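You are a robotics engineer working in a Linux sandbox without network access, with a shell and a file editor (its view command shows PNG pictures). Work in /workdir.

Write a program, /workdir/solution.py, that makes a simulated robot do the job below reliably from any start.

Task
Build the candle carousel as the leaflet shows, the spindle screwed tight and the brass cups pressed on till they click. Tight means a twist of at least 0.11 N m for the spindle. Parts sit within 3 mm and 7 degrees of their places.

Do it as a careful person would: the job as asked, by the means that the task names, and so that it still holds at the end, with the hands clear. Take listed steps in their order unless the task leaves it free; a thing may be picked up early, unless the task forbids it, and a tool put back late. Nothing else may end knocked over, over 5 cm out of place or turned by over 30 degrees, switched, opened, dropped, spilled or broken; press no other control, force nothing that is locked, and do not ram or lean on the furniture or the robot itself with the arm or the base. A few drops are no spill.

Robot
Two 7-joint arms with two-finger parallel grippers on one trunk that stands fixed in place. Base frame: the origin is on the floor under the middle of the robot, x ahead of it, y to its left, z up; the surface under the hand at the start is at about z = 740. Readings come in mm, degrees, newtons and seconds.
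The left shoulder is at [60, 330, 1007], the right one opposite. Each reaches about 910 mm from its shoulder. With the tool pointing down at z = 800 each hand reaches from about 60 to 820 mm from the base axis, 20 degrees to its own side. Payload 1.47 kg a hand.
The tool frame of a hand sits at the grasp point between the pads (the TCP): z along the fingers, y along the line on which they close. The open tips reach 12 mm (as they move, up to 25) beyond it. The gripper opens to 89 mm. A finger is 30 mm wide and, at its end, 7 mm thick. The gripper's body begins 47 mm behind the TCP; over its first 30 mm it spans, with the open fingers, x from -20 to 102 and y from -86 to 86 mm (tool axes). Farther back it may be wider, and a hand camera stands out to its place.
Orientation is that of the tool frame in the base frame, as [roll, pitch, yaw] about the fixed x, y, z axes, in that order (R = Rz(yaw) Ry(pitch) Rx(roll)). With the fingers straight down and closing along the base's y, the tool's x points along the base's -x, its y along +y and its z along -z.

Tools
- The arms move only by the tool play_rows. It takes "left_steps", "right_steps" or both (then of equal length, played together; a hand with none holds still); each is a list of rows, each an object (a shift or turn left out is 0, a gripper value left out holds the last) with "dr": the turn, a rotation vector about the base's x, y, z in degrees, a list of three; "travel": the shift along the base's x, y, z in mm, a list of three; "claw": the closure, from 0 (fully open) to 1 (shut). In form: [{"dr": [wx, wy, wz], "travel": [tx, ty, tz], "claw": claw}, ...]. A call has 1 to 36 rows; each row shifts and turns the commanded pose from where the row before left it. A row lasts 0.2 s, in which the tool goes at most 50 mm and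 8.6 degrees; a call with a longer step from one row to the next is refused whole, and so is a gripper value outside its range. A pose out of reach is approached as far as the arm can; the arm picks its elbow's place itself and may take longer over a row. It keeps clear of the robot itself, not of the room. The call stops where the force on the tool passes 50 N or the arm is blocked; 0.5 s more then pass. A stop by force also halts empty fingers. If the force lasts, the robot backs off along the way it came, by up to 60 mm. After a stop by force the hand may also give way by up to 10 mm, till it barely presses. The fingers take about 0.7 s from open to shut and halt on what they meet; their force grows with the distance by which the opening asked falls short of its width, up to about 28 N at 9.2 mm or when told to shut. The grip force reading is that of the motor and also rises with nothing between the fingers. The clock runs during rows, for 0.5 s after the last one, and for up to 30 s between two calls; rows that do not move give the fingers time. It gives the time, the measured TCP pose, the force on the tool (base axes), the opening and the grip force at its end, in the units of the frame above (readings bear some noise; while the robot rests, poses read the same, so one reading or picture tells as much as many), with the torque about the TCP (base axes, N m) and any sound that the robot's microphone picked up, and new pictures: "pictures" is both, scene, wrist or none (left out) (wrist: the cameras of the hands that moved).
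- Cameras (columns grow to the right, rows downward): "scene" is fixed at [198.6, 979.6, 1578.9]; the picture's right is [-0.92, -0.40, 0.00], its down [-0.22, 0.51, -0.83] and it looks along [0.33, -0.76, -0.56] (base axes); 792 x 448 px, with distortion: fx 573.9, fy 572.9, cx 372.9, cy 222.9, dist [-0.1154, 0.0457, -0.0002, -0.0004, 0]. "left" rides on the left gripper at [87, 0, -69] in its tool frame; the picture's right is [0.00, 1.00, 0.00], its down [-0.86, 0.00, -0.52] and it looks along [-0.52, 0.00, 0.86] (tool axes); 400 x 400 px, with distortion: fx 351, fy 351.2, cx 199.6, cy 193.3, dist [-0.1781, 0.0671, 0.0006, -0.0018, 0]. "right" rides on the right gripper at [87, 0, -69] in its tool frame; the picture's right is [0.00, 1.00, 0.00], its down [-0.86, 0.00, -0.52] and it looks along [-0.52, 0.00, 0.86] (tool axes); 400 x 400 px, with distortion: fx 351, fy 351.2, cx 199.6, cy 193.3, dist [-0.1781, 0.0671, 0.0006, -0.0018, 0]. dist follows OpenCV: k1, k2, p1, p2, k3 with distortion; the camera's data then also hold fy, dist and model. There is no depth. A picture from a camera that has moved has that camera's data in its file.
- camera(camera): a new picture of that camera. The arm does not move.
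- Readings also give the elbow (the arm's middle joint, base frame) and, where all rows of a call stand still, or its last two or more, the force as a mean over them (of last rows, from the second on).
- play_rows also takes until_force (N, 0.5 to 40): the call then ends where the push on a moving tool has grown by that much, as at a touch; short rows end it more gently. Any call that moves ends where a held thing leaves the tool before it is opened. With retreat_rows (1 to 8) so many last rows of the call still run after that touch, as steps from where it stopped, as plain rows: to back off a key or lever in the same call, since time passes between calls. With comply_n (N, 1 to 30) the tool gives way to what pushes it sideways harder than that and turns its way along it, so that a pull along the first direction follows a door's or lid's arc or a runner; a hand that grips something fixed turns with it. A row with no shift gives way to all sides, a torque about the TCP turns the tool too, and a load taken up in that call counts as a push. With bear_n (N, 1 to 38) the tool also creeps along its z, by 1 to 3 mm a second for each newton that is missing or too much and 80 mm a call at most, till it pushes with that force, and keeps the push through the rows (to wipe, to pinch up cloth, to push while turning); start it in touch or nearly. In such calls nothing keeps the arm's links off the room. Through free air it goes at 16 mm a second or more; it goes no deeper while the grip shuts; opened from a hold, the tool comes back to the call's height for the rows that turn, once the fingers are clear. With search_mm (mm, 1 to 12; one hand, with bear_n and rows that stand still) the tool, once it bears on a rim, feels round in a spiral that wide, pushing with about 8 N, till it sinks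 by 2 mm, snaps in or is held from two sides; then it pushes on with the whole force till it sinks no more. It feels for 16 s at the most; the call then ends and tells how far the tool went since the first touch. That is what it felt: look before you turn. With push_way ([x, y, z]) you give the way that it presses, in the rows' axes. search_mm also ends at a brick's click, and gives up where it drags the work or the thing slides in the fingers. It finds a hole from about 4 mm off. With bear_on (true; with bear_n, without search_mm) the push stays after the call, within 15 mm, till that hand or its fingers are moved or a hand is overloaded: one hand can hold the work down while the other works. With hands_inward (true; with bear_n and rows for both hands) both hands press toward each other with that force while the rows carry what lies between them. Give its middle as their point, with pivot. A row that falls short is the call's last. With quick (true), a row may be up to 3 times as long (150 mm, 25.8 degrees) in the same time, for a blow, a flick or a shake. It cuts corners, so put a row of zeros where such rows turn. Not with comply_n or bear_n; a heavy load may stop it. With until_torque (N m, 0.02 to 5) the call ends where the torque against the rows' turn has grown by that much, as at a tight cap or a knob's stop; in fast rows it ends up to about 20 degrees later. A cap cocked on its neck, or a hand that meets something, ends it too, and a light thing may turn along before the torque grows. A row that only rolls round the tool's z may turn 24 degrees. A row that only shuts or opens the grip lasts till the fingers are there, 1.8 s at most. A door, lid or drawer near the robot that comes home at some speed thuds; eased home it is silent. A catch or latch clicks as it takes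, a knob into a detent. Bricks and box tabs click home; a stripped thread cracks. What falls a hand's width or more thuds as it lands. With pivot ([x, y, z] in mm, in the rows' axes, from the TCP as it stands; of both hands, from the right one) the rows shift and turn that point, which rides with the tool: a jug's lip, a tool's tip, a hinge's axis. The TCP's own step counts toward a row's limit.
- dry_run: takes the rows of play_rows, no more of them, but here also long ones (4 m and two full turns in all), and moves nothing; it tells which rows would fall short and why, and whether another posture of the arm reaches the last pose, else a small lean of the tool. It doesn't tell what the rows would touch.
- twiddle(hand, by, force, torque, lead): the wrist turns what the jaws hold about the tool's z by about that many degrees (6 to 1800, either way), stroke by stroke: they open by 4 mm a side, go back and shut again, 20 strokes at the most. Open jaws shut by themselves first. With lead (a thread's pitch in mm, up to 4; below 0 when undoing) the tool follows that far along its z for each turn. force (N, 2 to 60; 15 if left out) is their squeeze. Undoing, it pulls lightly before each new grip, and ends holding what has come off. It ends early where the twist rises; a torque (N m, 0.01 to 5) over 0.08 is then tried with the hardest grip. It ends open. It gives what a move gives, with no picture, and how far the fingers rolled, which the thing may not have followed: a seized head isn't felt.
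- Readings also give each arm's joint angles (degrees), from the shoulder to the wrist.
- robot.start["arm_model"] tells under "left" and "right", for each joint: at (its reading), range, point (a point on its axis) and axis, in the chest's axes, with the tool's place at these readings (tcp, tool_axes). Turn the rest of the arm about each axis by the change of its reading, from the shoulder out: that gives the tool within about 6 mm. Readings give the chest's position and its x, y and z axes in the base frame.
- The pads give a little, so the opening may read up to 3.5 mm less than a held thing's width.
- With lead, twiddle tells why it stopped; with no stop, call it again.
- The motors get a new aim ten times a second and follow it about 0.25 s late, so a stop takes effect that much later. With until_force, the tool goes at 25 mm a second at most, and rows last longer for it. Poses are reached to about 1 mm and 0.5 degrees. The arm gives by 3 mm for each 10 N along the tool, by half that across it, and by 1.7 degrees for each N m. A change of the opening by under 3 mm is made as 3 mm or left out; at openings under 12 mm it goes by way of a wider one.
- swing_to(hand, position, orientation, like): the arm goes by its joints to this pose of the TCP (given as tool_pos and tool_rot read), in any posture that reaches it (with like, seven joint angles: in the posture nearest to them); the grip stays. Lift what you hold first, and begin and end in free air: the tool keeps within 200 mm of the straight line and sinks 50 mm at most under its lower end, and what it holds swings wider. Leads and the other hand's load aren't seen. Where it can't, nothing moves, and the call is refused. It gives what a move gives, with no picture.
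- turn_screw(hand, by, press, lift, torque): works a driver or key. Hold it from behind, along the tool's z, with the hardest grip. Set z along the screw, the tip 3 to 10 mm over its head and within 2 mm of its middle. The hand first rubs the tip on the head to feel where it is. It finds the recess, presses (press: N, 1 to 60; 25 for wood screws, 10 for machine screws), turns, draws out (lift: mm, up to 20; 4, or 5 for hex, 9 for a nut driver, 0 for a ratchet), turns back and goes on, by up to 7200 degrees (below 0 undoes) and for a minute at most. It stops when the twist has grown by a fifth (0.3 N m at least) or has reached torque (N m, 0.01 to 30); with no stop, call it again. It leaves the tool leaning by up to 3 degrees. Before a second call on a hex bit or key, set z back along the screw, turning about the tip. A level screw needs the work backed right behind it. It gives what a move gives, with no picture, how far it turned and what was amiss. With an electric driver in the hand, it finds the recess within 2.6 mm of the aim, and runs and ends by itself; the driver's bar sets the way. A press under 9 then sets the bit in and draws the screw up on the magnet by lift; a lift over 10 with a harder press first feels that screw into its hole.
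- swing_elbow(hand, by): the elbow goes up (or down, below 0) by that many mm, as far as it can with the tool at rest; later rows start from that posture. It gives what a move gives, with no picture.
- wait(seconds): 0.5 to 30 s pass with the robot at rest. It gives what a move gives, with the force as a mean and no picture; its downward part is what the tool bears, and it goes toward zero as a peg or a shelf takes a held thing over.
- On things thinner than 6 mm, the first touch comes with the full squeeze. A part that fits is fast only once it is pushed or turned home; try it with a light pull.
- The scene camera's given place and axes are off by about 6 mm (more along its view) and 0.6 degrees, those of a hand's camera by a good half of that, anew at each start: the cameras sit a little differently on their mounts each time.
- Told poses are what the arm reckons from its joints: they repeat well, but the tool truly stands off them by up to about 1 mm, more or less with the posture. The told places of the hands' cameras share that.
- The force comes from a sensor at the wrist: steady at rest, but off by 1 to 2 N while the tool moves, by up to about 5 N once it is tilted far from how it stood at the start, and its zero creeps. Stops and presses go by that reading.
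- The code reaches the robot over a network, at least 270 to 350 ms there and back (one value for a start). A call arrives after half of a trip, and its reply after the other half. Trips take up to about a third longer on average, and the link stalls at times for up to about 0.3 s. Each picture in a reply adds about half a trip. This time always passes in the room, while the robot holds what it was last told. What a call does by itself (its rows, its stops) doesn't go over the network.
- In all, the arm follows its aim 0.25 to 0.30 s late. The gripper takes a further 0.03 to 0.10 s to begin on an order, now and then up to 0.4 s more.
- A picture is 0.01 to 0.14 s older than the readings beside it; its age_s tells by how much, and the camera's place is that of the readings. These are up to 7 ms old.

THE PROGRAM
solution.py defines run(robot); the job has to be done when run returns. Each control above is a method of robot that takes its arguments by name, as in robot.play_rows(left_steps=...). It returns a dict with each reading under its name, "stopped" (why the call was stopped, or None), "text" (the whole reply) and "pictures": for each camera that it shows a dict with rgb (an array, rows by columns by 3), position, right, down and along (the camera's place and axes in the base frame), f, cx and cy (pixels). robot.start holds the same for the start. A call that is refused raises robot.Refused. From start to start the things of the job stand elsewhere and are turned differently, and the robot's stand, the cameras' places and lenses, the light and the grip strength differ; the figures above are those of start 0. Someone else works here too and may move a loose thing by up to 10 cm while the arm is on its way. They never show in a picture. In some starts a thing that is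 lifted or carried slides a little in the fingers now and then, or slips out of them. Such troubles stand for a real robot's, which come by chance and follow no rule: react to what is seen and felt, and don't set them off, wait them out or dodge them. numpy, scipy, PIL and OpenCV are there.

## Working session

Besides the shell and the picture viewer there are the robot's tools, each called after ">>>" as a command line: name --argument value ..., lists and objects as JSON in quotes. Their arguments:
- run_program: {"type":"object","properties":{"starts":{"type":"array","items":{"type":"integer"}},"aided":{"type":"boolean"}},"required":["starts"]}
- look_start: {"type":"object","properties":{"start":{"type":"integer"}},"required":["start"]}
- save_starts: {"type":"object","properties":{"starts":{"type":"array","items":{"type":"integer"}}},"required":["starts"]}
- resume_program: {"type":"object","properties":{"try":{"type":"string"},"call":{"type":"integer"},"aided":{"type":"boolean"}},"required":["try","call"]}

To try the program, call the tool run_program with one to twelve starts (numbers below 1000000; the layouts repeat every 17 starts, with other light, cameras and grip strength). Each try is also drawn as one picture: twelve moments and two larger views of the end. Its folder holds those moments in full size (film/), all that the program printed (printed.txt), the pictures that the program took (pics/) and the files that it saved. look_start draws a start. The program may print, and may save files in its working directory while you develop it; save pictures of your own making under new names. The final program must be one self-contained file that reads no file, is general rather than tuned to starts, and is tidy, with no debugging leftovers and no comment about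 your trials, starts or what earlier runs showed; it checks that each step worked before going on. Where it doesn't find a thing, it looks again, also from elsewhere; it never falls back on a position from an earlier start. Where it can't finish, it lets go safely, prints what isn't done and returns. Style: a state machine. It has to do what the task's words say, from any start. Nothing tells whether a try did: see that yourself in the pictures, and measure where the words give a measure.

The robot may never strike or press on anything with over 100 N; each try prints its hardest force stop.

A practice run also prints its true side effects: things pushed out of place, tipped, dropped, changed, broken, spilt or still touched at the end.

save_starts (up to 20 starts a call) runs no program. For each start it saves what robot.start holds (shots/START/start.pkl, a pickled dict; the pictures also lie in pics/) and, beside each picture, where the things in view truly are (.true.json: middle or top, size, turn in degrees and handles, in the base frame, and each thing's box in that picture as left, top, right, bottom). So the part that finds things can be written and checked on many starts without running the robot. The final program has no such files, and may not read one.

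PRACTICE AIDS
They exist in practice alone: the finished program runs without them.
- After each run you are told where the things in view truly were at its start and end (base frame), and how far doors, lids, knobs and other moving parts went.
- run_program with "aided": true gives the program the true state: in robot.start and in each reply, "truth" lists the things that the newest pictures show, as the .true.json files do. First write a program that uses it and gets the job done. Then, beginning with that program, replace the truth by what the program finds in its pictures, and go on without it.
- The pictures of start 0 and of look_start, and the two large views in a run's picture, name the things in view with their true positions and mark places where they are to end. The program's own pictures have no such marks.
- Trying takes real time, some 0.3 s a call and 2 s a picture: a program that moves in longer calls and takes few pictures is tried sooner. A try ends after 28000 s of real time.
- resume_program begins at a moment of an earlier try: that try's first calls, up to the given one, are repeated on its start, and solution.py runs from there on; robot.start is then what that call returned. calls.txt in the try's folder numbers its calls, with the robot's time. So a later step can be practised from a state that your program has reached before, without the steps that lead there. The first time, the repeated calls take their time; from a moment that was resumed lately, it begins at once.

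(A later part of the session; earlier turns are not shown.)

```bash
cd /workdir/dev; cat m2_view.py m2b_fit.py
```

```text
# ---------------------------------------------------------------- pictures


def ramp(x, zero, one):
    return np.clip((x - zero) / (one - zero), 0, 1)


class View:
    """One picture: where its camera stood, and how much each pixel looks like each material."""

    def __init__(self, picture, name, screens, doubt, mount=None, white=None):
        self.name, self.screens, self.doubt, self.drift = name, screens, doubt, np.zeros(3)
        axes = np.array([picture[k] for k in ("right", "down", "along")], float).T
        self.told = pose(picture["position"], Rotation.from_matrix(axes).as_matrix())
        self.place(np.eye(4) if mount is None else mount)
        self.f = np.array([picture["f"], picture.get("fy", picture["f"])], float)
        self.centre = np.array([picture["cx"], picture["cy"]], float)
        self.dist = np.array(picture.get("dist", [0] * 5), float)
        image = cv2.GaussianBlur(np.asarray(picture["rgb"], np.float32), (0, 0), 0.7)
        self.size = np.array(image.shape[1::-1])
        self.white = self.table_colour(image) if white is None else white
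        image = image / self.white.astype(np.float32)
        self.image = image / np.float32(np.percentile(image[..., 1], 60))
        self.maps = self.materials()

    def place(self, mount):
        self.pose = self.told @ mount
        self.eye = self.pose[:3, 3]

    def table_colour(self, image):
        grid = np.mgrid[4:self.size[0]:6, 4:self.size[1]:6].reshape(2, -1).T
        pixels = image[grid[:, 1], grid[:, 0]]
        spots = self.on_level(grid, TABLE)
        plain = (np.ptp(pixels, axis=1) < 0.3 * pixels.max(1)) & (pixels[:, 1] > 0.6 * np.median(pixels[:, 1]))
        table = plain & (abs(spots[:, 0] - 520) < 260) & (abs(spots[:, 1]) < 470)
        pixels = pixels[table if table.sum() > 100 else plain]
        return np.median(pixels / pixels[:, 1:2], axis=0)

    def materials(self):
        r, g, b = np.moveaxis(self.image, -1, 0)
        rich = (r - b) / (r + 0.04)
        hue = np.degrees(np.arctan2(g - b, r - g))
        tinted = ramp(rich, 0.14, 0.28) * ramp(r - b, 0.04, 0.09)
        maps = np.empty(r.shape + (6,), np.float32)
        maps[..., RED] = tinted * ramp(hue, 19, 11) * ramp(hue, -40, -25)
        maps[..., WALNUT] = tinted * ramp(hue, 12, 19) * ramp(hue, 43, 37) * ramp(rich, 0.72, 0.62)
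        maps[..., WOOD] = tinted * ramp(hue, 35, 42) * ramp(hue, 80, 68) * ramp(rich, 0.68, 0.58)
        maps[..., GOLD] = ramp(rich, 0.54, 0.66) * ramp(hue, 28, 40) * ramp(r - b, 0.06, 0.14)
        gleam = tinted * ramp(hue, 66, 74) * ramp(hue, 125, 110) * ramp(g, 1.0, 1.3)
        maps[..., GOLD] = np.maximum(maps[..., GOLD], gleam)
        maps[..., BLACK] = (1 - tinted) * ramp(g, 0.62, 0.45)
        maps[..., GREY] = (1 - tinted) * ramp(g, 0.3, 0.5)
        return maps

    def flat(self, points):
        """Points on the ideal picture plane, and their depths."""
        local = (points - self.eye) @ self.pose[:3, :3]
        return local[..., :2] / np.maximum(local[..., 2:], 1.0), local[..., 2]

    def distort(self, xy):
        k1, k2, p1, p2 = self.dist[:4]
        x, y = np.moveaxis(np.clip(xy, -2, 2), -1, 0)
        rr = x * x + y * y
        gain = 1 + rr * (k1 + k2 * rr)
        bent = np.stack([x * gain + 2 * p1 * x * y + p2 * (rr + 2 * x * x),
                         y * gain + 2 * p2 * x * y + p1 * (rr + 2 * y * y)], -1)
        return bent * self.f + self.centre

    def pixels(self, points):
        xy, depth = self.flat(np.asarray(points, float))
        return np.where(depth[..., None] > 10, self.distort(xy), -99.0)

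    def within(self, pixels, margin=2):
        return ((pixels >= margin) & (pixels <= self.size - 1 - margin)).all(-1)

    def directions(self, xy):
        return np.c_[xy, np.ones(len(xy))] @ self.pose[:3, :3].T

    def rays(self, pixels):
        bent = (np.reshape(pixels, (-1, 2)) - self.centre) / self.f
        ideal = cv2.undistortPoints(bent[:, None], np.eye(3), self.dist)
        return self.directions(ideal[:, 0])

    def on_level(self, pixels, z):
        rays = self.rays(pixels)
        return self.eye + rays * ((z - self.eye[2]) / np.minimum(rays[:, 2], -1e-3))[:, None]

    @staticmethod
    def sample(image, pixels):
        flat = pixels.reshape(-1, 2).astype(np.float32)
        rows = np.zeros((-(-len(flat) // 512) * 512, 2), np.float32)
        rows[:len(flat)] = flat
        out = cv2.remap(image, rows.reshape(-1, 512, 2), None, cv2.INTER_LINEAR, borderMode=cv2.BORDER_REPLICATE)
        return out.reshape(len(rows), -1)[:len(flat)].reshape(pixels.shape[:-1] + image.shape[2:])

    def shows(self, points, screens):
        """Which of the points lie in the picture with nothing in front of them."""
        flat = points.reshape(-1, 3)
        clear = cast(self.eye, self.screens + screens, flat - self.eye)[0] > 1
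        return (clear & self.within(self.pixels(flat))).reshape(points.shape[:-1])

    def outline(self, solids, T, screens, spacing=4.0):
        """Visible points where a model's material ends: rows of point, picture normal, material and piece."""
        found = []
        for index, solid in enumerate(solids):
            xy, depth = self.flat(put(T, solid.corners))
            if not solid.crisp or depth.min() < 12:
                continue
            a = cv2.convexHull(xy.astype(np.float32) * 1000, returnPoints=False)[:, 0]
            b = np.roll(a, -1)
            side = xy[b] - xy[a]
            ends = np.cumsum(norm(side) * self.f[0])
            marks = np.arange(0.5, max(8, min(150, int(ends[-1] / spacing))))
            marks *= ends[-1] / len(marks)
            k = np.searchsorted(ends, marks)
            share = 1 - (ends[k] - marks) / (norm(side[k]) * self.f[0])
            normal = unit(side[k][:, ::-1] * [1, -1])
            normal *= np.sign((normal * (xy[a[k]] - xy.mean(0))).sum(1))[:, None]
            points = solid.corners[a[k]] + share[:, None] * (solid.corners[b[k]] - solid.corners[a[k]])
            found.append(np.c_[points, normal, np.full((len(k), 2), [solid.material, index])])
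        if not found:
            return np.zeros((0, 7))
        found = np.concatenate(found)
        found = found[self.within(self.pixels(put(T, found[:, :3])), 4)]
        xy = self.flat(put(T, found[:, :3]))[0]
        step = found[:, 3:5] / self.f[0]
        shapes = [(solids, T)] + list(screens)
        inner = cast(self.eye, shapes, self.directions(xy - 0.3 * step))
        outer = cast(self.eye, shapes, self.directions(xy + 2.0 * step))
        depth = self.flat(put(T, found[:, :3]))[1]
        clear = (outer[0] > depth - 1) | (outer[2] < len(solids))
        return found[(inner[2] == found[:, 6]) & (outer[1] != found[:, 5]) & clear]

    def edges(self, outline, T, reach):
        """For each outline point, the offset (pixels) to the matching edge in the picture, or nan."""
        steps = np.arange(-reach - 3, reach + 3.1, 0.5)
        xy = self.flat(put(T, outline[:, :3]))[0]
        pixels = self.distort(xy[:, None] + outline[:, None, 3:5] * steps[None, :, None] / self.f[0])
        colour = self.sample(self.image, pixels) @ np.array([[1, 0, 0.12], [-1, 1, 0.12], [0, -1, 0.12]])
        member = np.zeros(pixels.shape[:2])
        for material in np.unique(outline[:, 5]).astype(int):
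            rows = outline[:, 5] == material
            member[rows] = self.sample(np.ascontiguousarray(self.maps[..., material]), pixels[rows])
        slope = norm(np.roll(colour, 1, 1) - np.roll(colour, -1, 1))
        inside = np.maximum(np.roll(member, 2, 1), np.roll(member, 4, 1))
        fall = np.clip(inside - np.minimum(np.roll(member, -3, 1), np.roll(member, -5, 1)), 0, 1)
        peak = (slope >= np.roll(slope, 1, 1)) & (slope > np.roll(slope, -1, 1)) & (abs(steps) <= reach)
        merit = np.sqrt(slope) * fall * peak * (fall > 0.3) * self.within(pixels) * np.exp(-0.5 * (steps / reach) ** 2)
        rows, k = np.arange(len(outline)), np.clip(merit.argmax(1), 1, len(steps) - 2)
        before, at, after = (slope[rows, k + d] for d in (-1, 0, 1))
        offset = steps[k] + 0.25 * (after - before) / np.maximum(2 * at - before - after, 1e-9)
        return np.where(merit[rows, k] > 0.04, offset, np.nan)

    def slopes(self, points, normals):
        """How fast points move along their picture normals (pixels per mm), as base-frame vectors."""
        xy, depth = self.flat(points)
        return np.c_[normals, -(normals * xy).sum(1)] @ self.pose[:3, :3].T * (self.f[0] / depth)[:, None]


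# ---------------------------------------------------------------- fitting shapes to pictures

LOOSE = (8.0, 8.0, 8.0, 10.0, 10.0, 10.0)
LEVEL = (8.0, 8.0, 0.6, 0.15, 0.15, 10.0)
FIXED = (1e-3,) * 6


class Body:
    """A shape whose pose is being fitted. 'spread' is the doubt about it along and about 'axes'.

    It shows in one picture only if that is named; with 'feet', the lowest of them likely touches the table.
    """

    def __init__(self, solids, T, spread=LOOSE, axes=None, pivot=None, only=None, feet=None):
        self.solids, self.pose, self.spread = solids, T.copy(), np.array(spread, float)
        self.only, self.feet = only, feet
        self.axes = np.eye(3) if axes is None else axes
        self.pivot = np.mean([s.middle for s in solids], axis=0) if pivot is None else pivot
        self.support, self.count, self.match, self.in_sight = 0.0, 0, 0.0, 0.0

    def good(self, support=0.6, count=15):
        return self.support >= support and self.count >= count

    def rate(self, kind, evidence):
        """Note how well the colours bear the pose out; returns the area that they confirm."""
        confirmed, self.in_sight = weigh(evidence, kind.skin, self.pose[None, :3, :3], self.pose[None, :3, 3])[:, 0]
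        self.match = confirmed / max(self.in_sight, 1)
        return confirmed


def fit(bodies, views, screens=(), reaches=(10, 6, 3, 2), datum=None, mounts=None):
    """Move the bodies till their outlines lie on the pictures' edges.

    Each picture but the datum may shift a little, since an arm stands off its told pose. With mounts
    (a pose for each hand's camera) the cameras' places on their mounts are fitted too.
    """
    names = list(mounts or ())
    first_view, first_mount = 6 * len(bodies), 6 * len(bodies) + 4 * len(views)
    spread = np.concatenate([b.spread for b in bodies] + [[1e-3 if v is datum else v.doubt] * 3 + [0.3] for v in views]
                            + [[4, 4, 4, 0.5, 0.5, 0.5]] * len(names))
    total = np.zeros(len(spread))
    for final, reach in [(False, r) for r in reaches] + [(True, 2)]:
        rows, offsets, weights, tallies = [], [], [], np.zeros((len(bodies), 2))
        for (i, body), (j, view) in itertools.product(enumerate(bodies), enumerate(views)):
            if body.only not in (None, view):
                continue
            drift = total[first_view + 4 * j:][:4]
            view.drift = drift[:3].copy()
            T = body.pose if body.only else shifted(body.pose, drift[:3])
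            hiding = list(screens) + [(other.solids, shifted(other.pose, drift[:3]))
                                      for other in bodies if other is not body and not other.only]
            outline = view.outline(body.solids, T, [] if body.only else view.screens + hiding)
            if len(outline) < 3:
                continue
            offset = view.edges(outline, T, reach) - drift[3]
            tallies[i] += (abs(offset) < 1.3).sum(), len(offset)
            outline, offset = outline[np.isfinite(offset)], offset[np.isfinite(offset)]
            points = put(T, outline[:, :3])
            slope = view.slopes(points, outline[:, 3:5])
            row = np.zeros((len(points), len(spread)))
            lever = np.radians(np.cross(points - put(T, body.pivot), slope))
            row[:, 6 * i:6 * i + 6] = np.c_[slope @ body.axes, lever @ body.axes]
            if not body.only:
                row[:, first_view + 4 * j:][:, :4] = np.c_[slope, np.ones(len(points))]
            if view.name in names:
                axes = view.pose[:3, :3]
                row[:, first_mount + 6 * names.index(view.name):][:, :6] = \
                    -np.c_[slope @ axes, np.radians(np.cross(points - view.eye, slope)) @ axes]
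            rows.append(row)
            offsets.append(offset)
            weights.append(np.full(len(offset), 4 * min(1, 50 / max(len(offset), 1))))
        for body, (matched, count) in zip(bodies, tallies):
            body.support, body.count = matched / max(count, 1), int(matched)
        if final or not rows:
            return
        for i, body in enumerate(bodies):
            foot = None if body.feet is None else min(put(body.pose, body.feet), key=lambda point: point[2])
            if foot is not None and foot[2] < TABLE + 1 + views[0].doubt:
                rows.append(np.zeros((1, len(spread))))
                lever = np.radians(np.cross(foot - put(body.pose, body.pivot), EZ))
                rows[-1][0, 6 * i:6 * i + 6] = 0.5 * np.r_[EZ, lever]
                offsets.append([0.5 * (TABLE - foot[2])])
                weights.append([4 if foot[2] > TABLE - 1 else 40])
        rows, offsets, weights = np.concatenate(rows), np.concatenate(offsets), np.concatenate(weights)
        step = np.zeros(len(spread))
        for scale in (1.0, 0.6, 0.35, 0.25, 0.25):
            weighted = rows.T * (weights / (1 + ((offsets - rows @ step) / max(0.5, scale * reach)) ** 2))
            step = np.linalg.solve(weighted @ rows + np.diag(spread ** -2), weighted @ offsets - total * spread ** -2)
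        total += step
        for i, body in enumerate(bodies):
            move, spin = step[6 * i:6 * i + 6].reshape(2, 3) @ body.axes.T
            body.pose = shifted(turned(body.pose, turn(spin), put(body.pose, body.pivot)), move)
        for k, name in enumerate(names):
            move, spin = step[first_mount + 6 * k:][:6].reshape(2, 3)
            mounts[name] = mounts[name] @ pose(move, turn(spin))
        for view in views:
            if view.name in names:
                view.place(mounts[view.name])


class Evidence:
    """What speaks for and against each material at each pixel, with known things left out."""

    CELL = 3

    def __init__(self, view, known):
        self.view, self.cells = view, -(-view.size // self.CELL)[::-1]
        self.rays = view.rays((np.indices(self.cells)[::-1].reshape(2, -1).T + 0.5) * self.CELL - 0.5)
        self.depth = np.full(view.size[::-1], 1e5, np.float32)
        self.taken = np.zeros(view.maps.shape, bool)
        self.explain(view.screens + known)

    def explain(self, shapes):
        def spread(cells):
            grown = cv2.dilate(cells.reshape(*self.cells, -1).astype(np.float32), np.ones((3, 3)))
            return grown.repeat(self.CELL, 0).repeat(self.CELL, 1)[:self.view.size[1], :self.view.size[0]]

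        depth, material, number = cast(self.view.eye, shapes, self.rays)
        self.depth = np.minimum(self.depth, -spread(-np.minimum(depth, 1e5)))
        explained = (material[:, None] == range(6)) | np.isin(material, (GREY, BLACK))[:, None]
        self.taken |= spread((number >= 0)[:, None] & explained) > 0
        maps = self.view.maps
        self.votes = maps * np.where(self.taken, 0.5, 1.3).astype(np.float32) - 0.3 - 0.7 * maps[..., GREY:GREY + 1]
        self.free = maps * ~(self.taken | self.taken[..., WOOD:WOOD + 1])

    def seeds(self, material, height, spacing):
        """Rays through unexplained pixels of a material, about 'spacing' mm apart at that height."""
        mask = cv2.blur(np.ascontiguousarray(self.free[..., material]), (3, 3)) > 0.6
        pixels = np.argwhere(mask)[::2, ::-1].astype(float)
        if not len(pixels):
            return np.zeros((0, 3))
        spots = self.view.on_level(pixels, height)
        spots = spots[norm(spots - self.view.eye) < 1600]
        return spots[np.unique((spots / spacing).round(), axis=0, return_index=True)[1]]

    def weigh(self, surface, rotations, positions):
        """For each pose, the area (mm2) that the picture confirms less the area it denies, and the area in sight."""
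        points = np.einsum("nij,kj->nki", rotations, surface[:, :3]) + positions[:, None]
        sight = unit(np.einsum("nji,nj->ni", rotations, self.view.eye - points.mean(1)))
        area = np.maximum(sight @ surface[:, 3:6].T, 0) * surface[:, 7]
        xy, depth = self.view.flat(points)
        pixels = self.view.distort(xy)
        u, v = np.moveaxis(np.clip(pixels.round(), 0, self.view.size - 1).astype(int), -1, 0)
        area = area * self.view.within(pixels, 0) * (depth > 10) * (self.depth[v, u] > depth - 4)
        return (self.votes[v, u, surface[:, 6].astype(int)] * area).sum(1), area.sum(1)


def weigh(evidence, surface, rotations, positions):
    total = np.zeros((2, len(positions)))
    for start in range(0, len(positions), 4000):
        part = slice(start, start + 4000)
        for item in evidence:
            total[:, part] += item.weigh(surface, rotations[part], positions[part])
    return total


def polish(kind, evidence, T):
    """Random search round a pose for the best match of areas."""
    rng = np.random.default_rng(1)
    rotation, anchor = T[:3, :3], put(T, kind.anchor)
    for scale in (1.0, 0.7, 0.5, 0.35, 0.2):
        noise = rng.normal(0, scale, (160, 6)) * np.repeat([4.0, min(12, 500 / kind.reach)], 3)
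        noise[0] = 0
        rotations, anchors = turn(noise[:, 3:]) @ rotation, anchor + noise[:, :3]
        positions = anchors - rotations @ kind.anchor
        score = weigh(evidence, kind.skin, rotations, positions)[0]
        floating = (rotations[:, 2] @ kind.hull.T).min(1) + positions[:, 2] - TABLE
        score -= abs(score.max()) * np.where(floating < 0, -0.03, 0.004) * floating
        best = np.argsort(-score)[:5]
        rotation, anchor = turn(noise[best, 3:].mean(0)) @ rotation, anchors[best].mean(0)
    return pose(anchor - rotation @ kind.anchor, rotation)


def settle(kind, body, views, screens, datum=None):
    """Fit once more as standing square on the table, if the part nearly does."""
    if kind.stands and angle(body.pose[:3, 2], EZ) < 250 / kind.reach + 4 and abs(body.pose[2, 3] - TABLE) < 7:
        level = turned(body.pose, align(body.pose[:3, 2], EZ), put(body.pose, kind.anchor))
        level[2, 3] = TABLE
        square = Body(kind.solids, level, LEVEL)
        fit([square], views, screens, (6, 4, 2), datum)
        if square.support > body.support - 0.15:
            return square
    return body


def fit_loose(kind, T, evidence, views, screens, spread=LOOSE, datum=None, reaches=(10, 6, 3, 2)):
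    """Fit a loose part from a pose, and from that pose's look-alike; returns the body that fits better."""
    bodies = []
    for start in [T] + ([] if kind.twin is None or T[2, 2] > 0.95 else [T @ kind.twin]):
        body = Body(kind.solids, start, spread, feet=kind.hull)
        fit([body], views, screens, reaches, datum)
        bodies.append(settle(kind, body, views, screens, datum))
        bodies[-1].rate(kind, evidence)
    return max(bodies, key=lambda body: body.support * body.count * body.match)


def best_of(kind, evidence, screens, rotations, positions, tries):
    """Polish and fit the most promising of many resting poses; returns the body that fits best, or None."""

    def likelihood(axes):
        return np.where(kind.stands & (axes[..., 2, 2] > 0.999), 1.25, 1)

    score = weigh(evidence, kind.skin, rotations, positions)[0] * likelihood(rotations)
    views, anchors, best, top = [e.view for e in evidence], positions + rotations @ kind.anchor, None, 0
    for _ in range(tries):
        if not len(score) or score.max() < 60:
            break
        k = score.argmax()
        alike = angle(rotations[:, :, 2], rotations[k, :, 2]) < 25
        if not kind.round:
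            alike &= angle(rotations[:, :, 0], rotations[k, :, 0]) < 25
        score[alike & (norm(anchors - anchors[k]) < max(15, 0.3 * kind.reach))] = -1
        T = polish(kind, evidence, pose(positions[k], rotations[k]))
        body = fit_loose(kind, T, evidence, views, screens, reaches=(8, 5, 3, 2))
        merit = body.match * body.in_sight * body.support * likelihood(body.pose)
        if body.good(0.45) and body.match > 0.35 and merit > top:
            best, top = body, merit
        if best is body and body.good(0.85, 40) and body.match > 0.75:
            break
    return best


def any_attitude(kind):
    if kind.round:
        return np.array([align(EZ, d) for d in directions(200)])
    return np.array([align(EX, d) @ turn(EX * a) for d in directions(100) for a in range(0, 360, 22)])


def search(kind, evidence, screens, near, radius, thorough=False):
    """Look for a part that rests within 'radius' of a place. Thorough: also leaning or raised in any way."""
    spacing = max(5.0, 0.12 * min(kind.reach, 60))
    found = []
    for item in evidence:
        spots = item.seeds(kind.key, TABLE + 15, spacing)
        spots = spots[norm(spots[:, :2] - near[:2]) < radius + 30]
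        if not len(spots):
            continue
        sets = [(spots, kind.rests, (0, 5) if kind.name in ("candle", "vane") else (0,))]
        if thorough:
            crowd = np.array([len(n) for n in cKDTree(spots).query_ball_point(spots, 0.45 * kind.reach)], float)
            cores = []
            while crowd.max() > 1 and len(cores) < 3:
                close = norm(spots - spots[crowd.argmax()]) < 0.45 * kind.reach
                cores.append(spots[close].mean(0))
                crowd[norm(spots - cores[-1]) < 0.7 * kind.reach] = 0
            sets.append((np.reshape(cores, (-1, 3)), any_attitude(kind), (0, 10, 22)))
        for seeds, rotations, lifts in sets:
            seeds = seeds[np.random.default_rng(2).permutation(len(seeds))[:16000 // len(rotations)]]
            heights = TABLE - (rotations[:, 2] @ (kind.hull - kind.anchor).T).min(1)
            for lift in lifts:
                rays = seeds - item.view.eye
                anchors = item.view.eye + rays[:, None] * ((heights + lift - item.view.eye[2]) / rays[:, 2:])[..., None]
                poses = np.tile(rotations, (len(seeds), 1, 1)), (anchors - rotations @ kind.anchor).reshape(-1, 3)
                beyond = norm(anchors[..., :2] - near[:2]).ravel() > radius
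                score = weigh([item], kind.skin[::2], *poses)[0] - 1e6 * beyond
                keep = np.argsort(-score)[:400]
                found.append([p[keep[score[keep] > 0]] for p in poses])
    if not found:
        return None
    rotations, positions = (np.concatenate(p) for p in zip(*found))
    return best_of(kind, evidence, screens, rotations, positions, 8 if thorough else 4)


def search_aloft(kind, evidence, screens, near):
    """Look for a part that lies in any way on other things above a place, where the pictures agree on its colour."""
    grid = near + np.mgrid[-140:141:5, -140:141:5, -15:270:5].reshape(3, -1).T
    votes = np.zeros(len(grid))
    for item in evidence:
        pixels = item.view.pixels(grid)
        votes += item.view.within(pixels) * (item.view.sample(item.votes, pixels)[:, kind.key] > 0.45)
    rotations = any_attitude(kind)
    spots = np.random.default_rng(2).permutation(grid[votes >= max(2, votes.max())])[:80000 // len(rotations)]
    positions = (spots[:, None] - rotations @ kind.anchor).reshape(-1, 3)
    return best_of(kind, evidence, screens, np.tile(rotations, (len(spots), 1, 1)), positions, 8)


def colour_cue(material):
    return lambda view, pixels: view.sample(np.ascontiguousarray(view.maps[..., material]), pixels)


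def slot_cue(view, pixels):
    light = view.sample(np.ascontiguousarray(view.image[..., 0]), pixels)
    return ramp(light / np.percentile(light, 70), 0.75, 0.5)


def spun_to_marks(views, screens, T, marks, span, cue):
    """The pose, turned about its z axis by up to 'span' degrees, at which its marks show best; or None."""
    turns = np.arange(-span - 6, span + 6.1, 0.5)
    spots = put(T, np.einsum("nij,kj->nki", rot_z(turns), marks))
    total, count = np.zeros((2, len(turns)))
    for view in views:
        shown = view.shows(spots + view.drift, screens)
        if shown.any():
            cues = np.zeros(shown.shape)
            cues[shown] = cue(view, view.pixels(spots[shown] + view.drift))
            total, count = total + cues.sum(1), count + shown.sum(1)
    mean = total / (count + 3)
    top = (mean - 0.0008 * abs(turns) - (abs(turns) > span)).argmax()
    if mean[top] < np.percentile(mean, 20) + 0.2:
        return None
    peak = np.maximum(mean - 0.6 * mean[top], 0) * (abs(turns - turns[top]) < 25)
    return T @ pose(rotation=rot_z(turns @ peak / peak.sum()))
```

```bash
cd /workdir/dev; cat m5_plan.py
```

```text
# ---------------------------------------------------------------- choosing grasps and viewpoints


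class Stance:
    """A hand at a part: the tool's pose, and the postures there and drawn back along the fingers."""

    def __init__(self, cost, hand, q, back=None, grasp=None, part=None):
        self.cost, self.hand, self.q, self.back, self.grasp, self.part = cost, hand, q, back, grasp, part
        self.tool, self.onward, self.slide = tool_at(hand, q), None, None


def best_first(trials):
    """Each trial yields rising costs and, if it succeeds, a Stance at last. Yields the stances, cheapest first."""
    heap = [(0, k, trial) for k, trial in enumerate(trials)]
    while heap:
        _, k, trial = heapq.heappop(heap)
        if isinstance(trial, Stance):
            yield trial
            continue
        step = next(trial, None)
        if step is not None:
            heapq.heappush(heap, (step.cost, k, step) if isinstance(step, Stance) else (step, k, trial))


def best(trials):
    return next(best_first(trials), None)


def good_postures(around, Q, end, near=None, floor=TABLE):
    """The few best of some postures that keep clear, with their costs."""
    Q = Q[::len(Q) // 70 + 1]
    gaps = around.gaps(Q, end, floor)
    costs = strain(Q) + 0.015 * np.maximum(0, 45 - gaps) ** 2
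    if near is not None:
        costs += 0.02 * abs(Q - near).sum(1)
    return [(costs[k], Q[k]) for k in np.argsort(costs) if gaps[k] > 13][:9:3]


def gets_away(around, q, T, end):
    """Can the arm go straight from a posture to a tool pose, and from there into free air?"""
    q = follow(around.hand, q, T)
    return q is not None and around.gaps(q, NO_END)[0] > 10 and around.free_air(q, end) is not None


def stance_trial(around, kind, grasp, part, tool, cost, near=None, slide=0 * EX):
    """Can the hand stand so at a part, draw back from there empty, and slide and rise from there loaded?"""
    cost += around.whim()
    yield cost
    Q = postures(around.hand, tool)
    if not len(Q):
        return
    yield cost + strain(Q).min()
    least = np.inf
    way_in = [drawn_back(tool, d) for d in (0, 18, 36, DRAW_BACK)]
    for T in way_in + [shifted(tool, slide + EZ * h) for h in (3, 20, 45)]:
        gap, above = around.hand_gap(T, grasp.boxes)
        least = min(least, gap)
        if gap < 2 or above < 1.2:
            return
    cost += 0.2 * max(0, 12 - least) ** 2
    yield cost + strain(Q).min()
    empty, loaded = hand_balls(grasp.opening), hand_balls(grasp.width, put(inv(tool) @ part, kind.cloud))
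    for extra, q in good_postures(around, Q, NO_END, near):
        yield cost + extra
        if gets_away(around, q, drawn_back(tool), empty) and gets_away(around, q, shifted(tool, slide), loaded):
            yield Stance(cost + extra, around.hand, q, follow(around.hand, q, drawn_back(tool)), grasp, part)
            return


class Planner:
    """Plans how one part gets from where it is to one of its goals (poses)."""

    def __init__(self, cell, thing, goals):
        self.cell, self.thing, self.kind, self.goals = cell, thing, thing.kind, goals
        self.around = {hand: cell.surroundings(hand, [thing], parked=True) for hand in HANDS}
        self.known = {}

    def once(self, key, work):
            self.known[key] = work()

    def best_stance(self, hand, grasp, in_hand, parts, near=None):
        """The best stance in which the held part has one of some poses, given as (cost, pose)."""
        return best(stance_trial(self.around[hand], self.kind, grasp, part, part @ inv(in_hand), cost, near)
                    for cost, part in parts)

    def placing(self, hand, grasp, in_hand, goals, near=None):
        """The best stance in which the held part lies at one of the goals, spun in any way that it may be."""
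        parts = ((cost, goal @ spin) for cost, goal in goals for spin in self.kind.spins)
        return self.best_stance(hand, grasp, in_hand, parts, near)

    def fitting(self, hand, grasp):
        return grasp.fitting and self.once((hand, grasp), lambda: self.placing(hand, grasp, grasp.in_hand, self.goals))

    def takers(self, giver, grasp, in_hand):
        """Fitting grasps that the other hand can take meanwhile: (cost, grasp, its tool in the giver's tool frame)."""
        own, offers = box_points(grasp.boxes), []
        for other in self.kind.grasps:
            fitting = self.fitting(OTHER[giver], other)
            for spin in self.kind.spins[::2] if fitting else ():
                T = in_hand @ spin @ other.tool
                gap = np.inf
                for A in (T, drawn_back(T, 25), shifted(T, EZ * 25)):
                    gap = min(gap, box_gap(other.boxes, put(inv(A), own))) if gap > 8 else gap
                if gap > 8:
                    offers.append((other.cost + fitting.cost + 0.1 * max(0, 25 - gap) ** 2, other, T))
        return sorted(offers, key=lambda offer: offer[0])

    def free_spots(self, hand):
        """Places on the table with room for the part, as (cost, point); handy ones are cheapest."""
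        grid = np.mgrid[320:640:30, -400:400:30, TABLE:TABLE + 1].reshape(3, -1).T
        room = cKDTree(self.around[hand].cloud[:, :2]).query(grid[:, :2])[0]
        room = np.minimum(room, self.cell.room.gap(grid + EZ * 20))
        room -= self.kind.reach
        costs = 0.04 * norm(grid[:, :2] - [430, 0.4 * SHOULDER[hand][1]]) + 0.01 * np.maximum(0, 90 - room) ** 2
        return [(costs[k], grid[k]) for k in np.argsort(costs) if room[k] > 12]

    def resting(self, hand, grasp, in_hand, attitudes):
        """The best stance for laying the part down, turned any way, in the first of the attitudes that has one."""
        spots = self.once(("spots", hand), lambda: self.free_spots(hand)[:24:4])
        for attitude in [UPRIGHT] * self.kind.stands + FLAT * (self.kind is VANE) + attitudes:
            origin = -attitude @ self.kind.anchor * [1, 1, 0] - EZ * (self.kind.hull @ attitude[2]).min()
            if put(pose(origin, attitude) @ inv(in_hand), box_corners(grasp.boxes))[:, 2].min() < 0:
                continue
            parts = [(cost, pose(spot + spin @ origin, spin @ attitude))
                     for cost, spot in spots for spin in rot_z(np.arange(0, 360, 30))]
            stance = self.best_stance(hand, grasp, in_hand, parts)
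            if stance:
                return stance
        return None

    def onward(self, hand, grasp):
        """The cost of going on from a grasp: to the goal, by the other hand, or by way of the table."""
        fitting = self.fitting(hand, grasp)
        if fitting:
            return fitting.cost
        takers = self.takers(hand, grasp, grasp.in_hand)
        if takers:
            return 15 + takers[0][0]
        return 70

    def depth_in(self, shapes, shifts):
        """How deep the part gets into any of the shapes at the shifts; below zero if it stays clear."""
        points = (self.thing.cloud + np.array(shifts)[:, None]).reshape(-1, 3)
        gaps = (solid.distance(put(inv(T), points)).min() for solids, T in shapes for solid in solids)
        return -min(gaps, default=np.inf)

    def way_out(self):
        """The level slide that the part needs to get from under other loose parts."""
        near = [(t.kind.solids, t.pose) for t in self.cell.things if t.loose and t is not self.thing
                and norm(t.spot - self.thing.spot) < t.kind.reach + self.kind.reach + 60]
        racks = [(Room.RACKS, self.cell.room.pose)]
        allowed = [max(self.depth_in(shapes, [0 * EX]), -2) + 0.5 for shapes in (near, near + racks)]
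        ways = [rot_z(a) @ -EX for a in sorted(range(-150, 181, 30), key=abs)]
        for slide in [0 * EX] + [way * length for length in (15, 30, 50, 70) for way in ways]:
            if self.depth_in(near, slide + np.outer(range(3, 60, 3), EZ)) < allowed[0]:
                if not slide.any() or self.depth_in(near + racks, np.linspace(0 * EX, slide, 12) + EZ) < allowed[1]:
                    return slide
        return 0 * EX

    def pick_trial(self, hand, grasp, spin, penalty):
        part, slide = self.thing.pose @ spin, self.once("way out", self.way_out)
        cost = grasp.cost + penalty
        for step in stance_trial(self.around[hand], self.kind, grasp, part, part @ grasp.tool, cost, None, slide):
            if not isinstance(step, Stance):
                yield step
                continue
            yield step.cost
            key = "onward", hand, grasp.in_hand.tobytes(), grasp.opening
            onward = self.once(key, lambda: self.onward(hand, grasp))
            step.cost, step.slide = step.cost + onward, slide
            yield step

    def pick(self, failed):
        """The best stance for picking the part up; grasps that failed on it before cost more."""
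        stances = best_first(self.pick_trial(hand, grasp, spin, 15 * failed.count(grasp))
                             for hand in HANDS for grasp in self.kind.grasps for spin in self.kind.spins)
        return next(stances, None)

    def roomy_shifts(self):
        """Level shifts that take the part to where there is more room and less of a reach, as (cost, shift)."""
        shapes, offers = self.cell.shapes([self.thing]), []
        allowed = max(self.depth_in(shapes, [0 * EX]), -2)
        for shift in (rot_z(a) @ EX * length for length in (35, 60, 90) for a in range(0, 360, 30)):
            cloud = self.thing.cloud + shift
            room = min(self.around["left"].tree.query(cloud)[0].min(), self.cell.room.gap(cloud).min() - 20)
            reach = min(norm((self.thing.spot + shift - shoulder)[:2]) for shoulder in SHOULDER.values())
            blocked = max(0, self.depth_in(shapes, np.linspace(0 * EX, shift, 10) + EZ) - allowed)
            cost = 0.01 * max(0, 50 - room) ** 2 + 0.25 * max(0, reach - 600, 350 - reach) + 5 * blocked
            offers.append((cost + self.cell.whim(), shift))
        offers.sort(key=lambda offer: offer[0])
        return [(cost - offers[0][0], shift) for cost, shift in offers[:10]]

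    def rough_pinch(self, spot, axes):
        """A grasp of whatever of the part lies round a spot, square or not, with the tool's axes as given; or None."""
        cloud, tool = self.thing.cloud, pose(spot + axes[:, 2] * (10 - tip_reach(0)), axes)
        for _ in range(3):
            local = put(inv(tool), cloud)
            nipped = local[(abs(local[:, 0]) < 17) & (local[:, 2] < tip_reach(0) + 2) & (abs(local[:, 1]) < 36), 1]
            if not len(nipped):
                return None
            width, tool = np.ptp(nipped), tool @ pose(EY * (nipped.min() + nipped.max()) / 2)
            boxes = hand_boxes(0, width + 10)
            tool = drawn_back(tool, min(0, put(tool, box_corners(boxes))[:, 2].min() - TABLE - 1.6) / axes[2, 2])
        local = put(inv(tool), cloud)
        bite = ((abs(local[:, :2]) < (13, width / 2 + 1)).all(1) & (local[:, 2] < tip_reach(width) - 2)).sum()
        way_in = np.concatenate([local + EZ * d for d in (0, 10, 20, 35)])
        if bite < 4 or box_gap(hand_boxes(width + 9, width + 10), way_in) < 1.5:
            return None
        grasp = Grasp(inv(self.thing.pose) @ tool, width, 0.4 * width + 120 / bite, False, 10)
        grasp.boxes = boxes
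        return grasp

    def tug_trial(self, hand, spot, axes):
        around, part, cost = self.around[hand], self.thing.pose, 0.2 * angle(axes[:, 2], -EZ)
        yield cost
        grasp = self.once(("rough", spot.tobytes(), axes.tobytes()), lambda: self.rough_pinch(spot, axes))
        if not grasp:
            return
        for step in stance_trial(around, self.kind, grasp, part, part @ grasp.tool, cost + grasp.cost):
            if not isinstance(step, Stance):
                yield step
                continue
            for extra, shift in self.once("shifts", self.roomy_shifts):
                yield step.cost + extra
                q = step.q
                for T in (shifted(step.tool, share * shift + EZ * 3) for share in (0.25, 0.5, 0.75, 1)):
                    q = follow(hand, q, T)
                    if q is None or around.gaps(q, NO_END)[0] < 10 or around.hand_gap(T, grasp.boxes)[0] < 2:
                        break
                else:
                    back, empty = drawn_back(T), hand_balls(grasp.opening)
                    if around.hand_gap(back, grasp.boxes)[0] > 2 and gets_away(around, q, back, empty):
                        step.cost, step.slide = step.cost + extra, shift
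                        yield step
                        return

    def tug(self):
        """The best stance for pinching the part anyhow and pulling it over the table by 'slide'."""
        cloud = self.thing.cloud
        spots = [cloud[cloud[:, 2].argmax()]]
        while len(spots) < 7:
            spots.append(cloud[(norm(cloud[:, None] - spots).min(1) + cloud[:, 2]).argmax()])
        attitudes = [align(EZ, -up) @ rot_z(roll) for up in directions(160)[:56] for roll in range(0, 360, 20)]
        hands = [hand for hand in HANDS if norm(self.thing.spot - SHOULDER[hand]) < 1000]
        return best(self.tug_trial(hand, spot, axes) for spot in spots for axes in attitudes for hand in hands)

    def meeting_trial(self, giver, cost, tool, grasp, relative):
        taker, other, cost = OTHER[giver], tool @ relative, cost + self.cell.whim()
        yield cost
        Q, P = postures(giver, tool), postures(taker, other)
        if not len(Q) or not len(P):
            return
        yield cost + strain(Q).min() + strain(P).min()
        giving, taking = self.around[giver], self.around[taker]
        for extra, q in good_postures(giving, Q, self.cell.end(giver), floor=giving.floor)[:1]:
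            beside = taking.beside(balls_at(giver, q, hand_balls(self.thing.grasp.opening)))
            for more, p in good_postures(beside, P, NO_END):
                back, away = follow(taker, p, drawn_back(other)), follow(giver, q, drawn_back(tool))
                if back is None or away is None:
                    continue
                empty = hand_balls(grasp.opening)
                gaps = [around.gaps(posture, empty, around.floor)
                        for around, posture in ((beside, back), (taking, p), (giving, away))]
                if np.min(gaps) > 13:
                    stance = Stance(cost + extra + more, giver, q, away)
                    stance.onward = Stance(0, taker, p, back, grasp)
                    yield stance
                    return

    def meeting(self):
        """The giver's stance for a handover low over a free part of the table; 'onward' is the taker's."""
        giver, rng, trials = self.thing.hand, np.random.default_rng(4), []
        takers = self.takers(giver, self.thing.grasp, self.thing.in_hand)[:12]
        spots = self.free_spots(giver)[:80]
        if not takers or not spots:
            return None
        inward = unit([0.35, -0.6 * np.sign(SHOULDER[giver][1]), -0.7])
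        for axes in Rotation.random(2500, random_state=4).as_matrix():
            cost, grasp, relative = takers[rng.integers(len(takers))]
            lean = angle(axes[:, 2], inward), angle(axes @ relative[:3, 2], inward * [1, -1, 1])
            if max(lean) < 75:
                price, spot = spots[rng.integers(len(spots))]
                height = rng.uniform(110, 260)
                tool = pose(spot + EZ * height - axes @ relative[:3, 3] / 2, axes)
                cost = cost + 0.3 * price + 0.04 * (height + abs(spot[1])) + 0.08 * sum(lean)
                trials.append(self.meeting_trial(giver, cost, tool, grasp, relative))
        return best(trials)


def view_trials(cell, hand, marks, ranges, elevations, wish, ignore, parked):
    """Trials for stances from which a hand's camera sees the marks; 'wish' prices each line of sight."""
    marks = np.reshape(marks, (-1, 3))
    around, end, near = cell.surroundings(hand, parked=parked), hand_balls(89), cell.joints(hand)
    screens = cell.shapes(ignore) + ([] if parked else cell.arm_shapes(OTHER[hand]))

    def trial(cost, distance, elevation, azimuth, roll):
        axes = rot_z(azimuth) @ rot_y(90 + elevation) @ rot_z(90 + roll)
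        eye = marks.mean(0) - axes[:, 2] * distance
        cost += around.whim() + (wish(axes[:, 2]) if wish else 0)
        yield cost
        Q = postures(hand, pose(eye, axes) @ inv(LENS))
        if len(Q):
            yield cost + strain(Q).min()
            cost += 60 * (cast(eye, screens, marks - eye)[0] < 1).mean()
            yield cost + strain(Q).min()
            for extra, q in good_postures(around, Q, end, near, cell.floor)[:1]:
                yield Stance(cost + extra, hand, q)

    rolls = (0, 60, -60, 120, -120, 180)
    choices = itertools.product(enumerate(ranges), enumerate(elevations), range(0, 360, 20), rolls)
    return [trial(5 * i + 3 * j + 0.02 * abs(roll), distance, elevation, azimuth, roll)
            for (i, distance), (j, elevation), azimuth, roll in choices]
```

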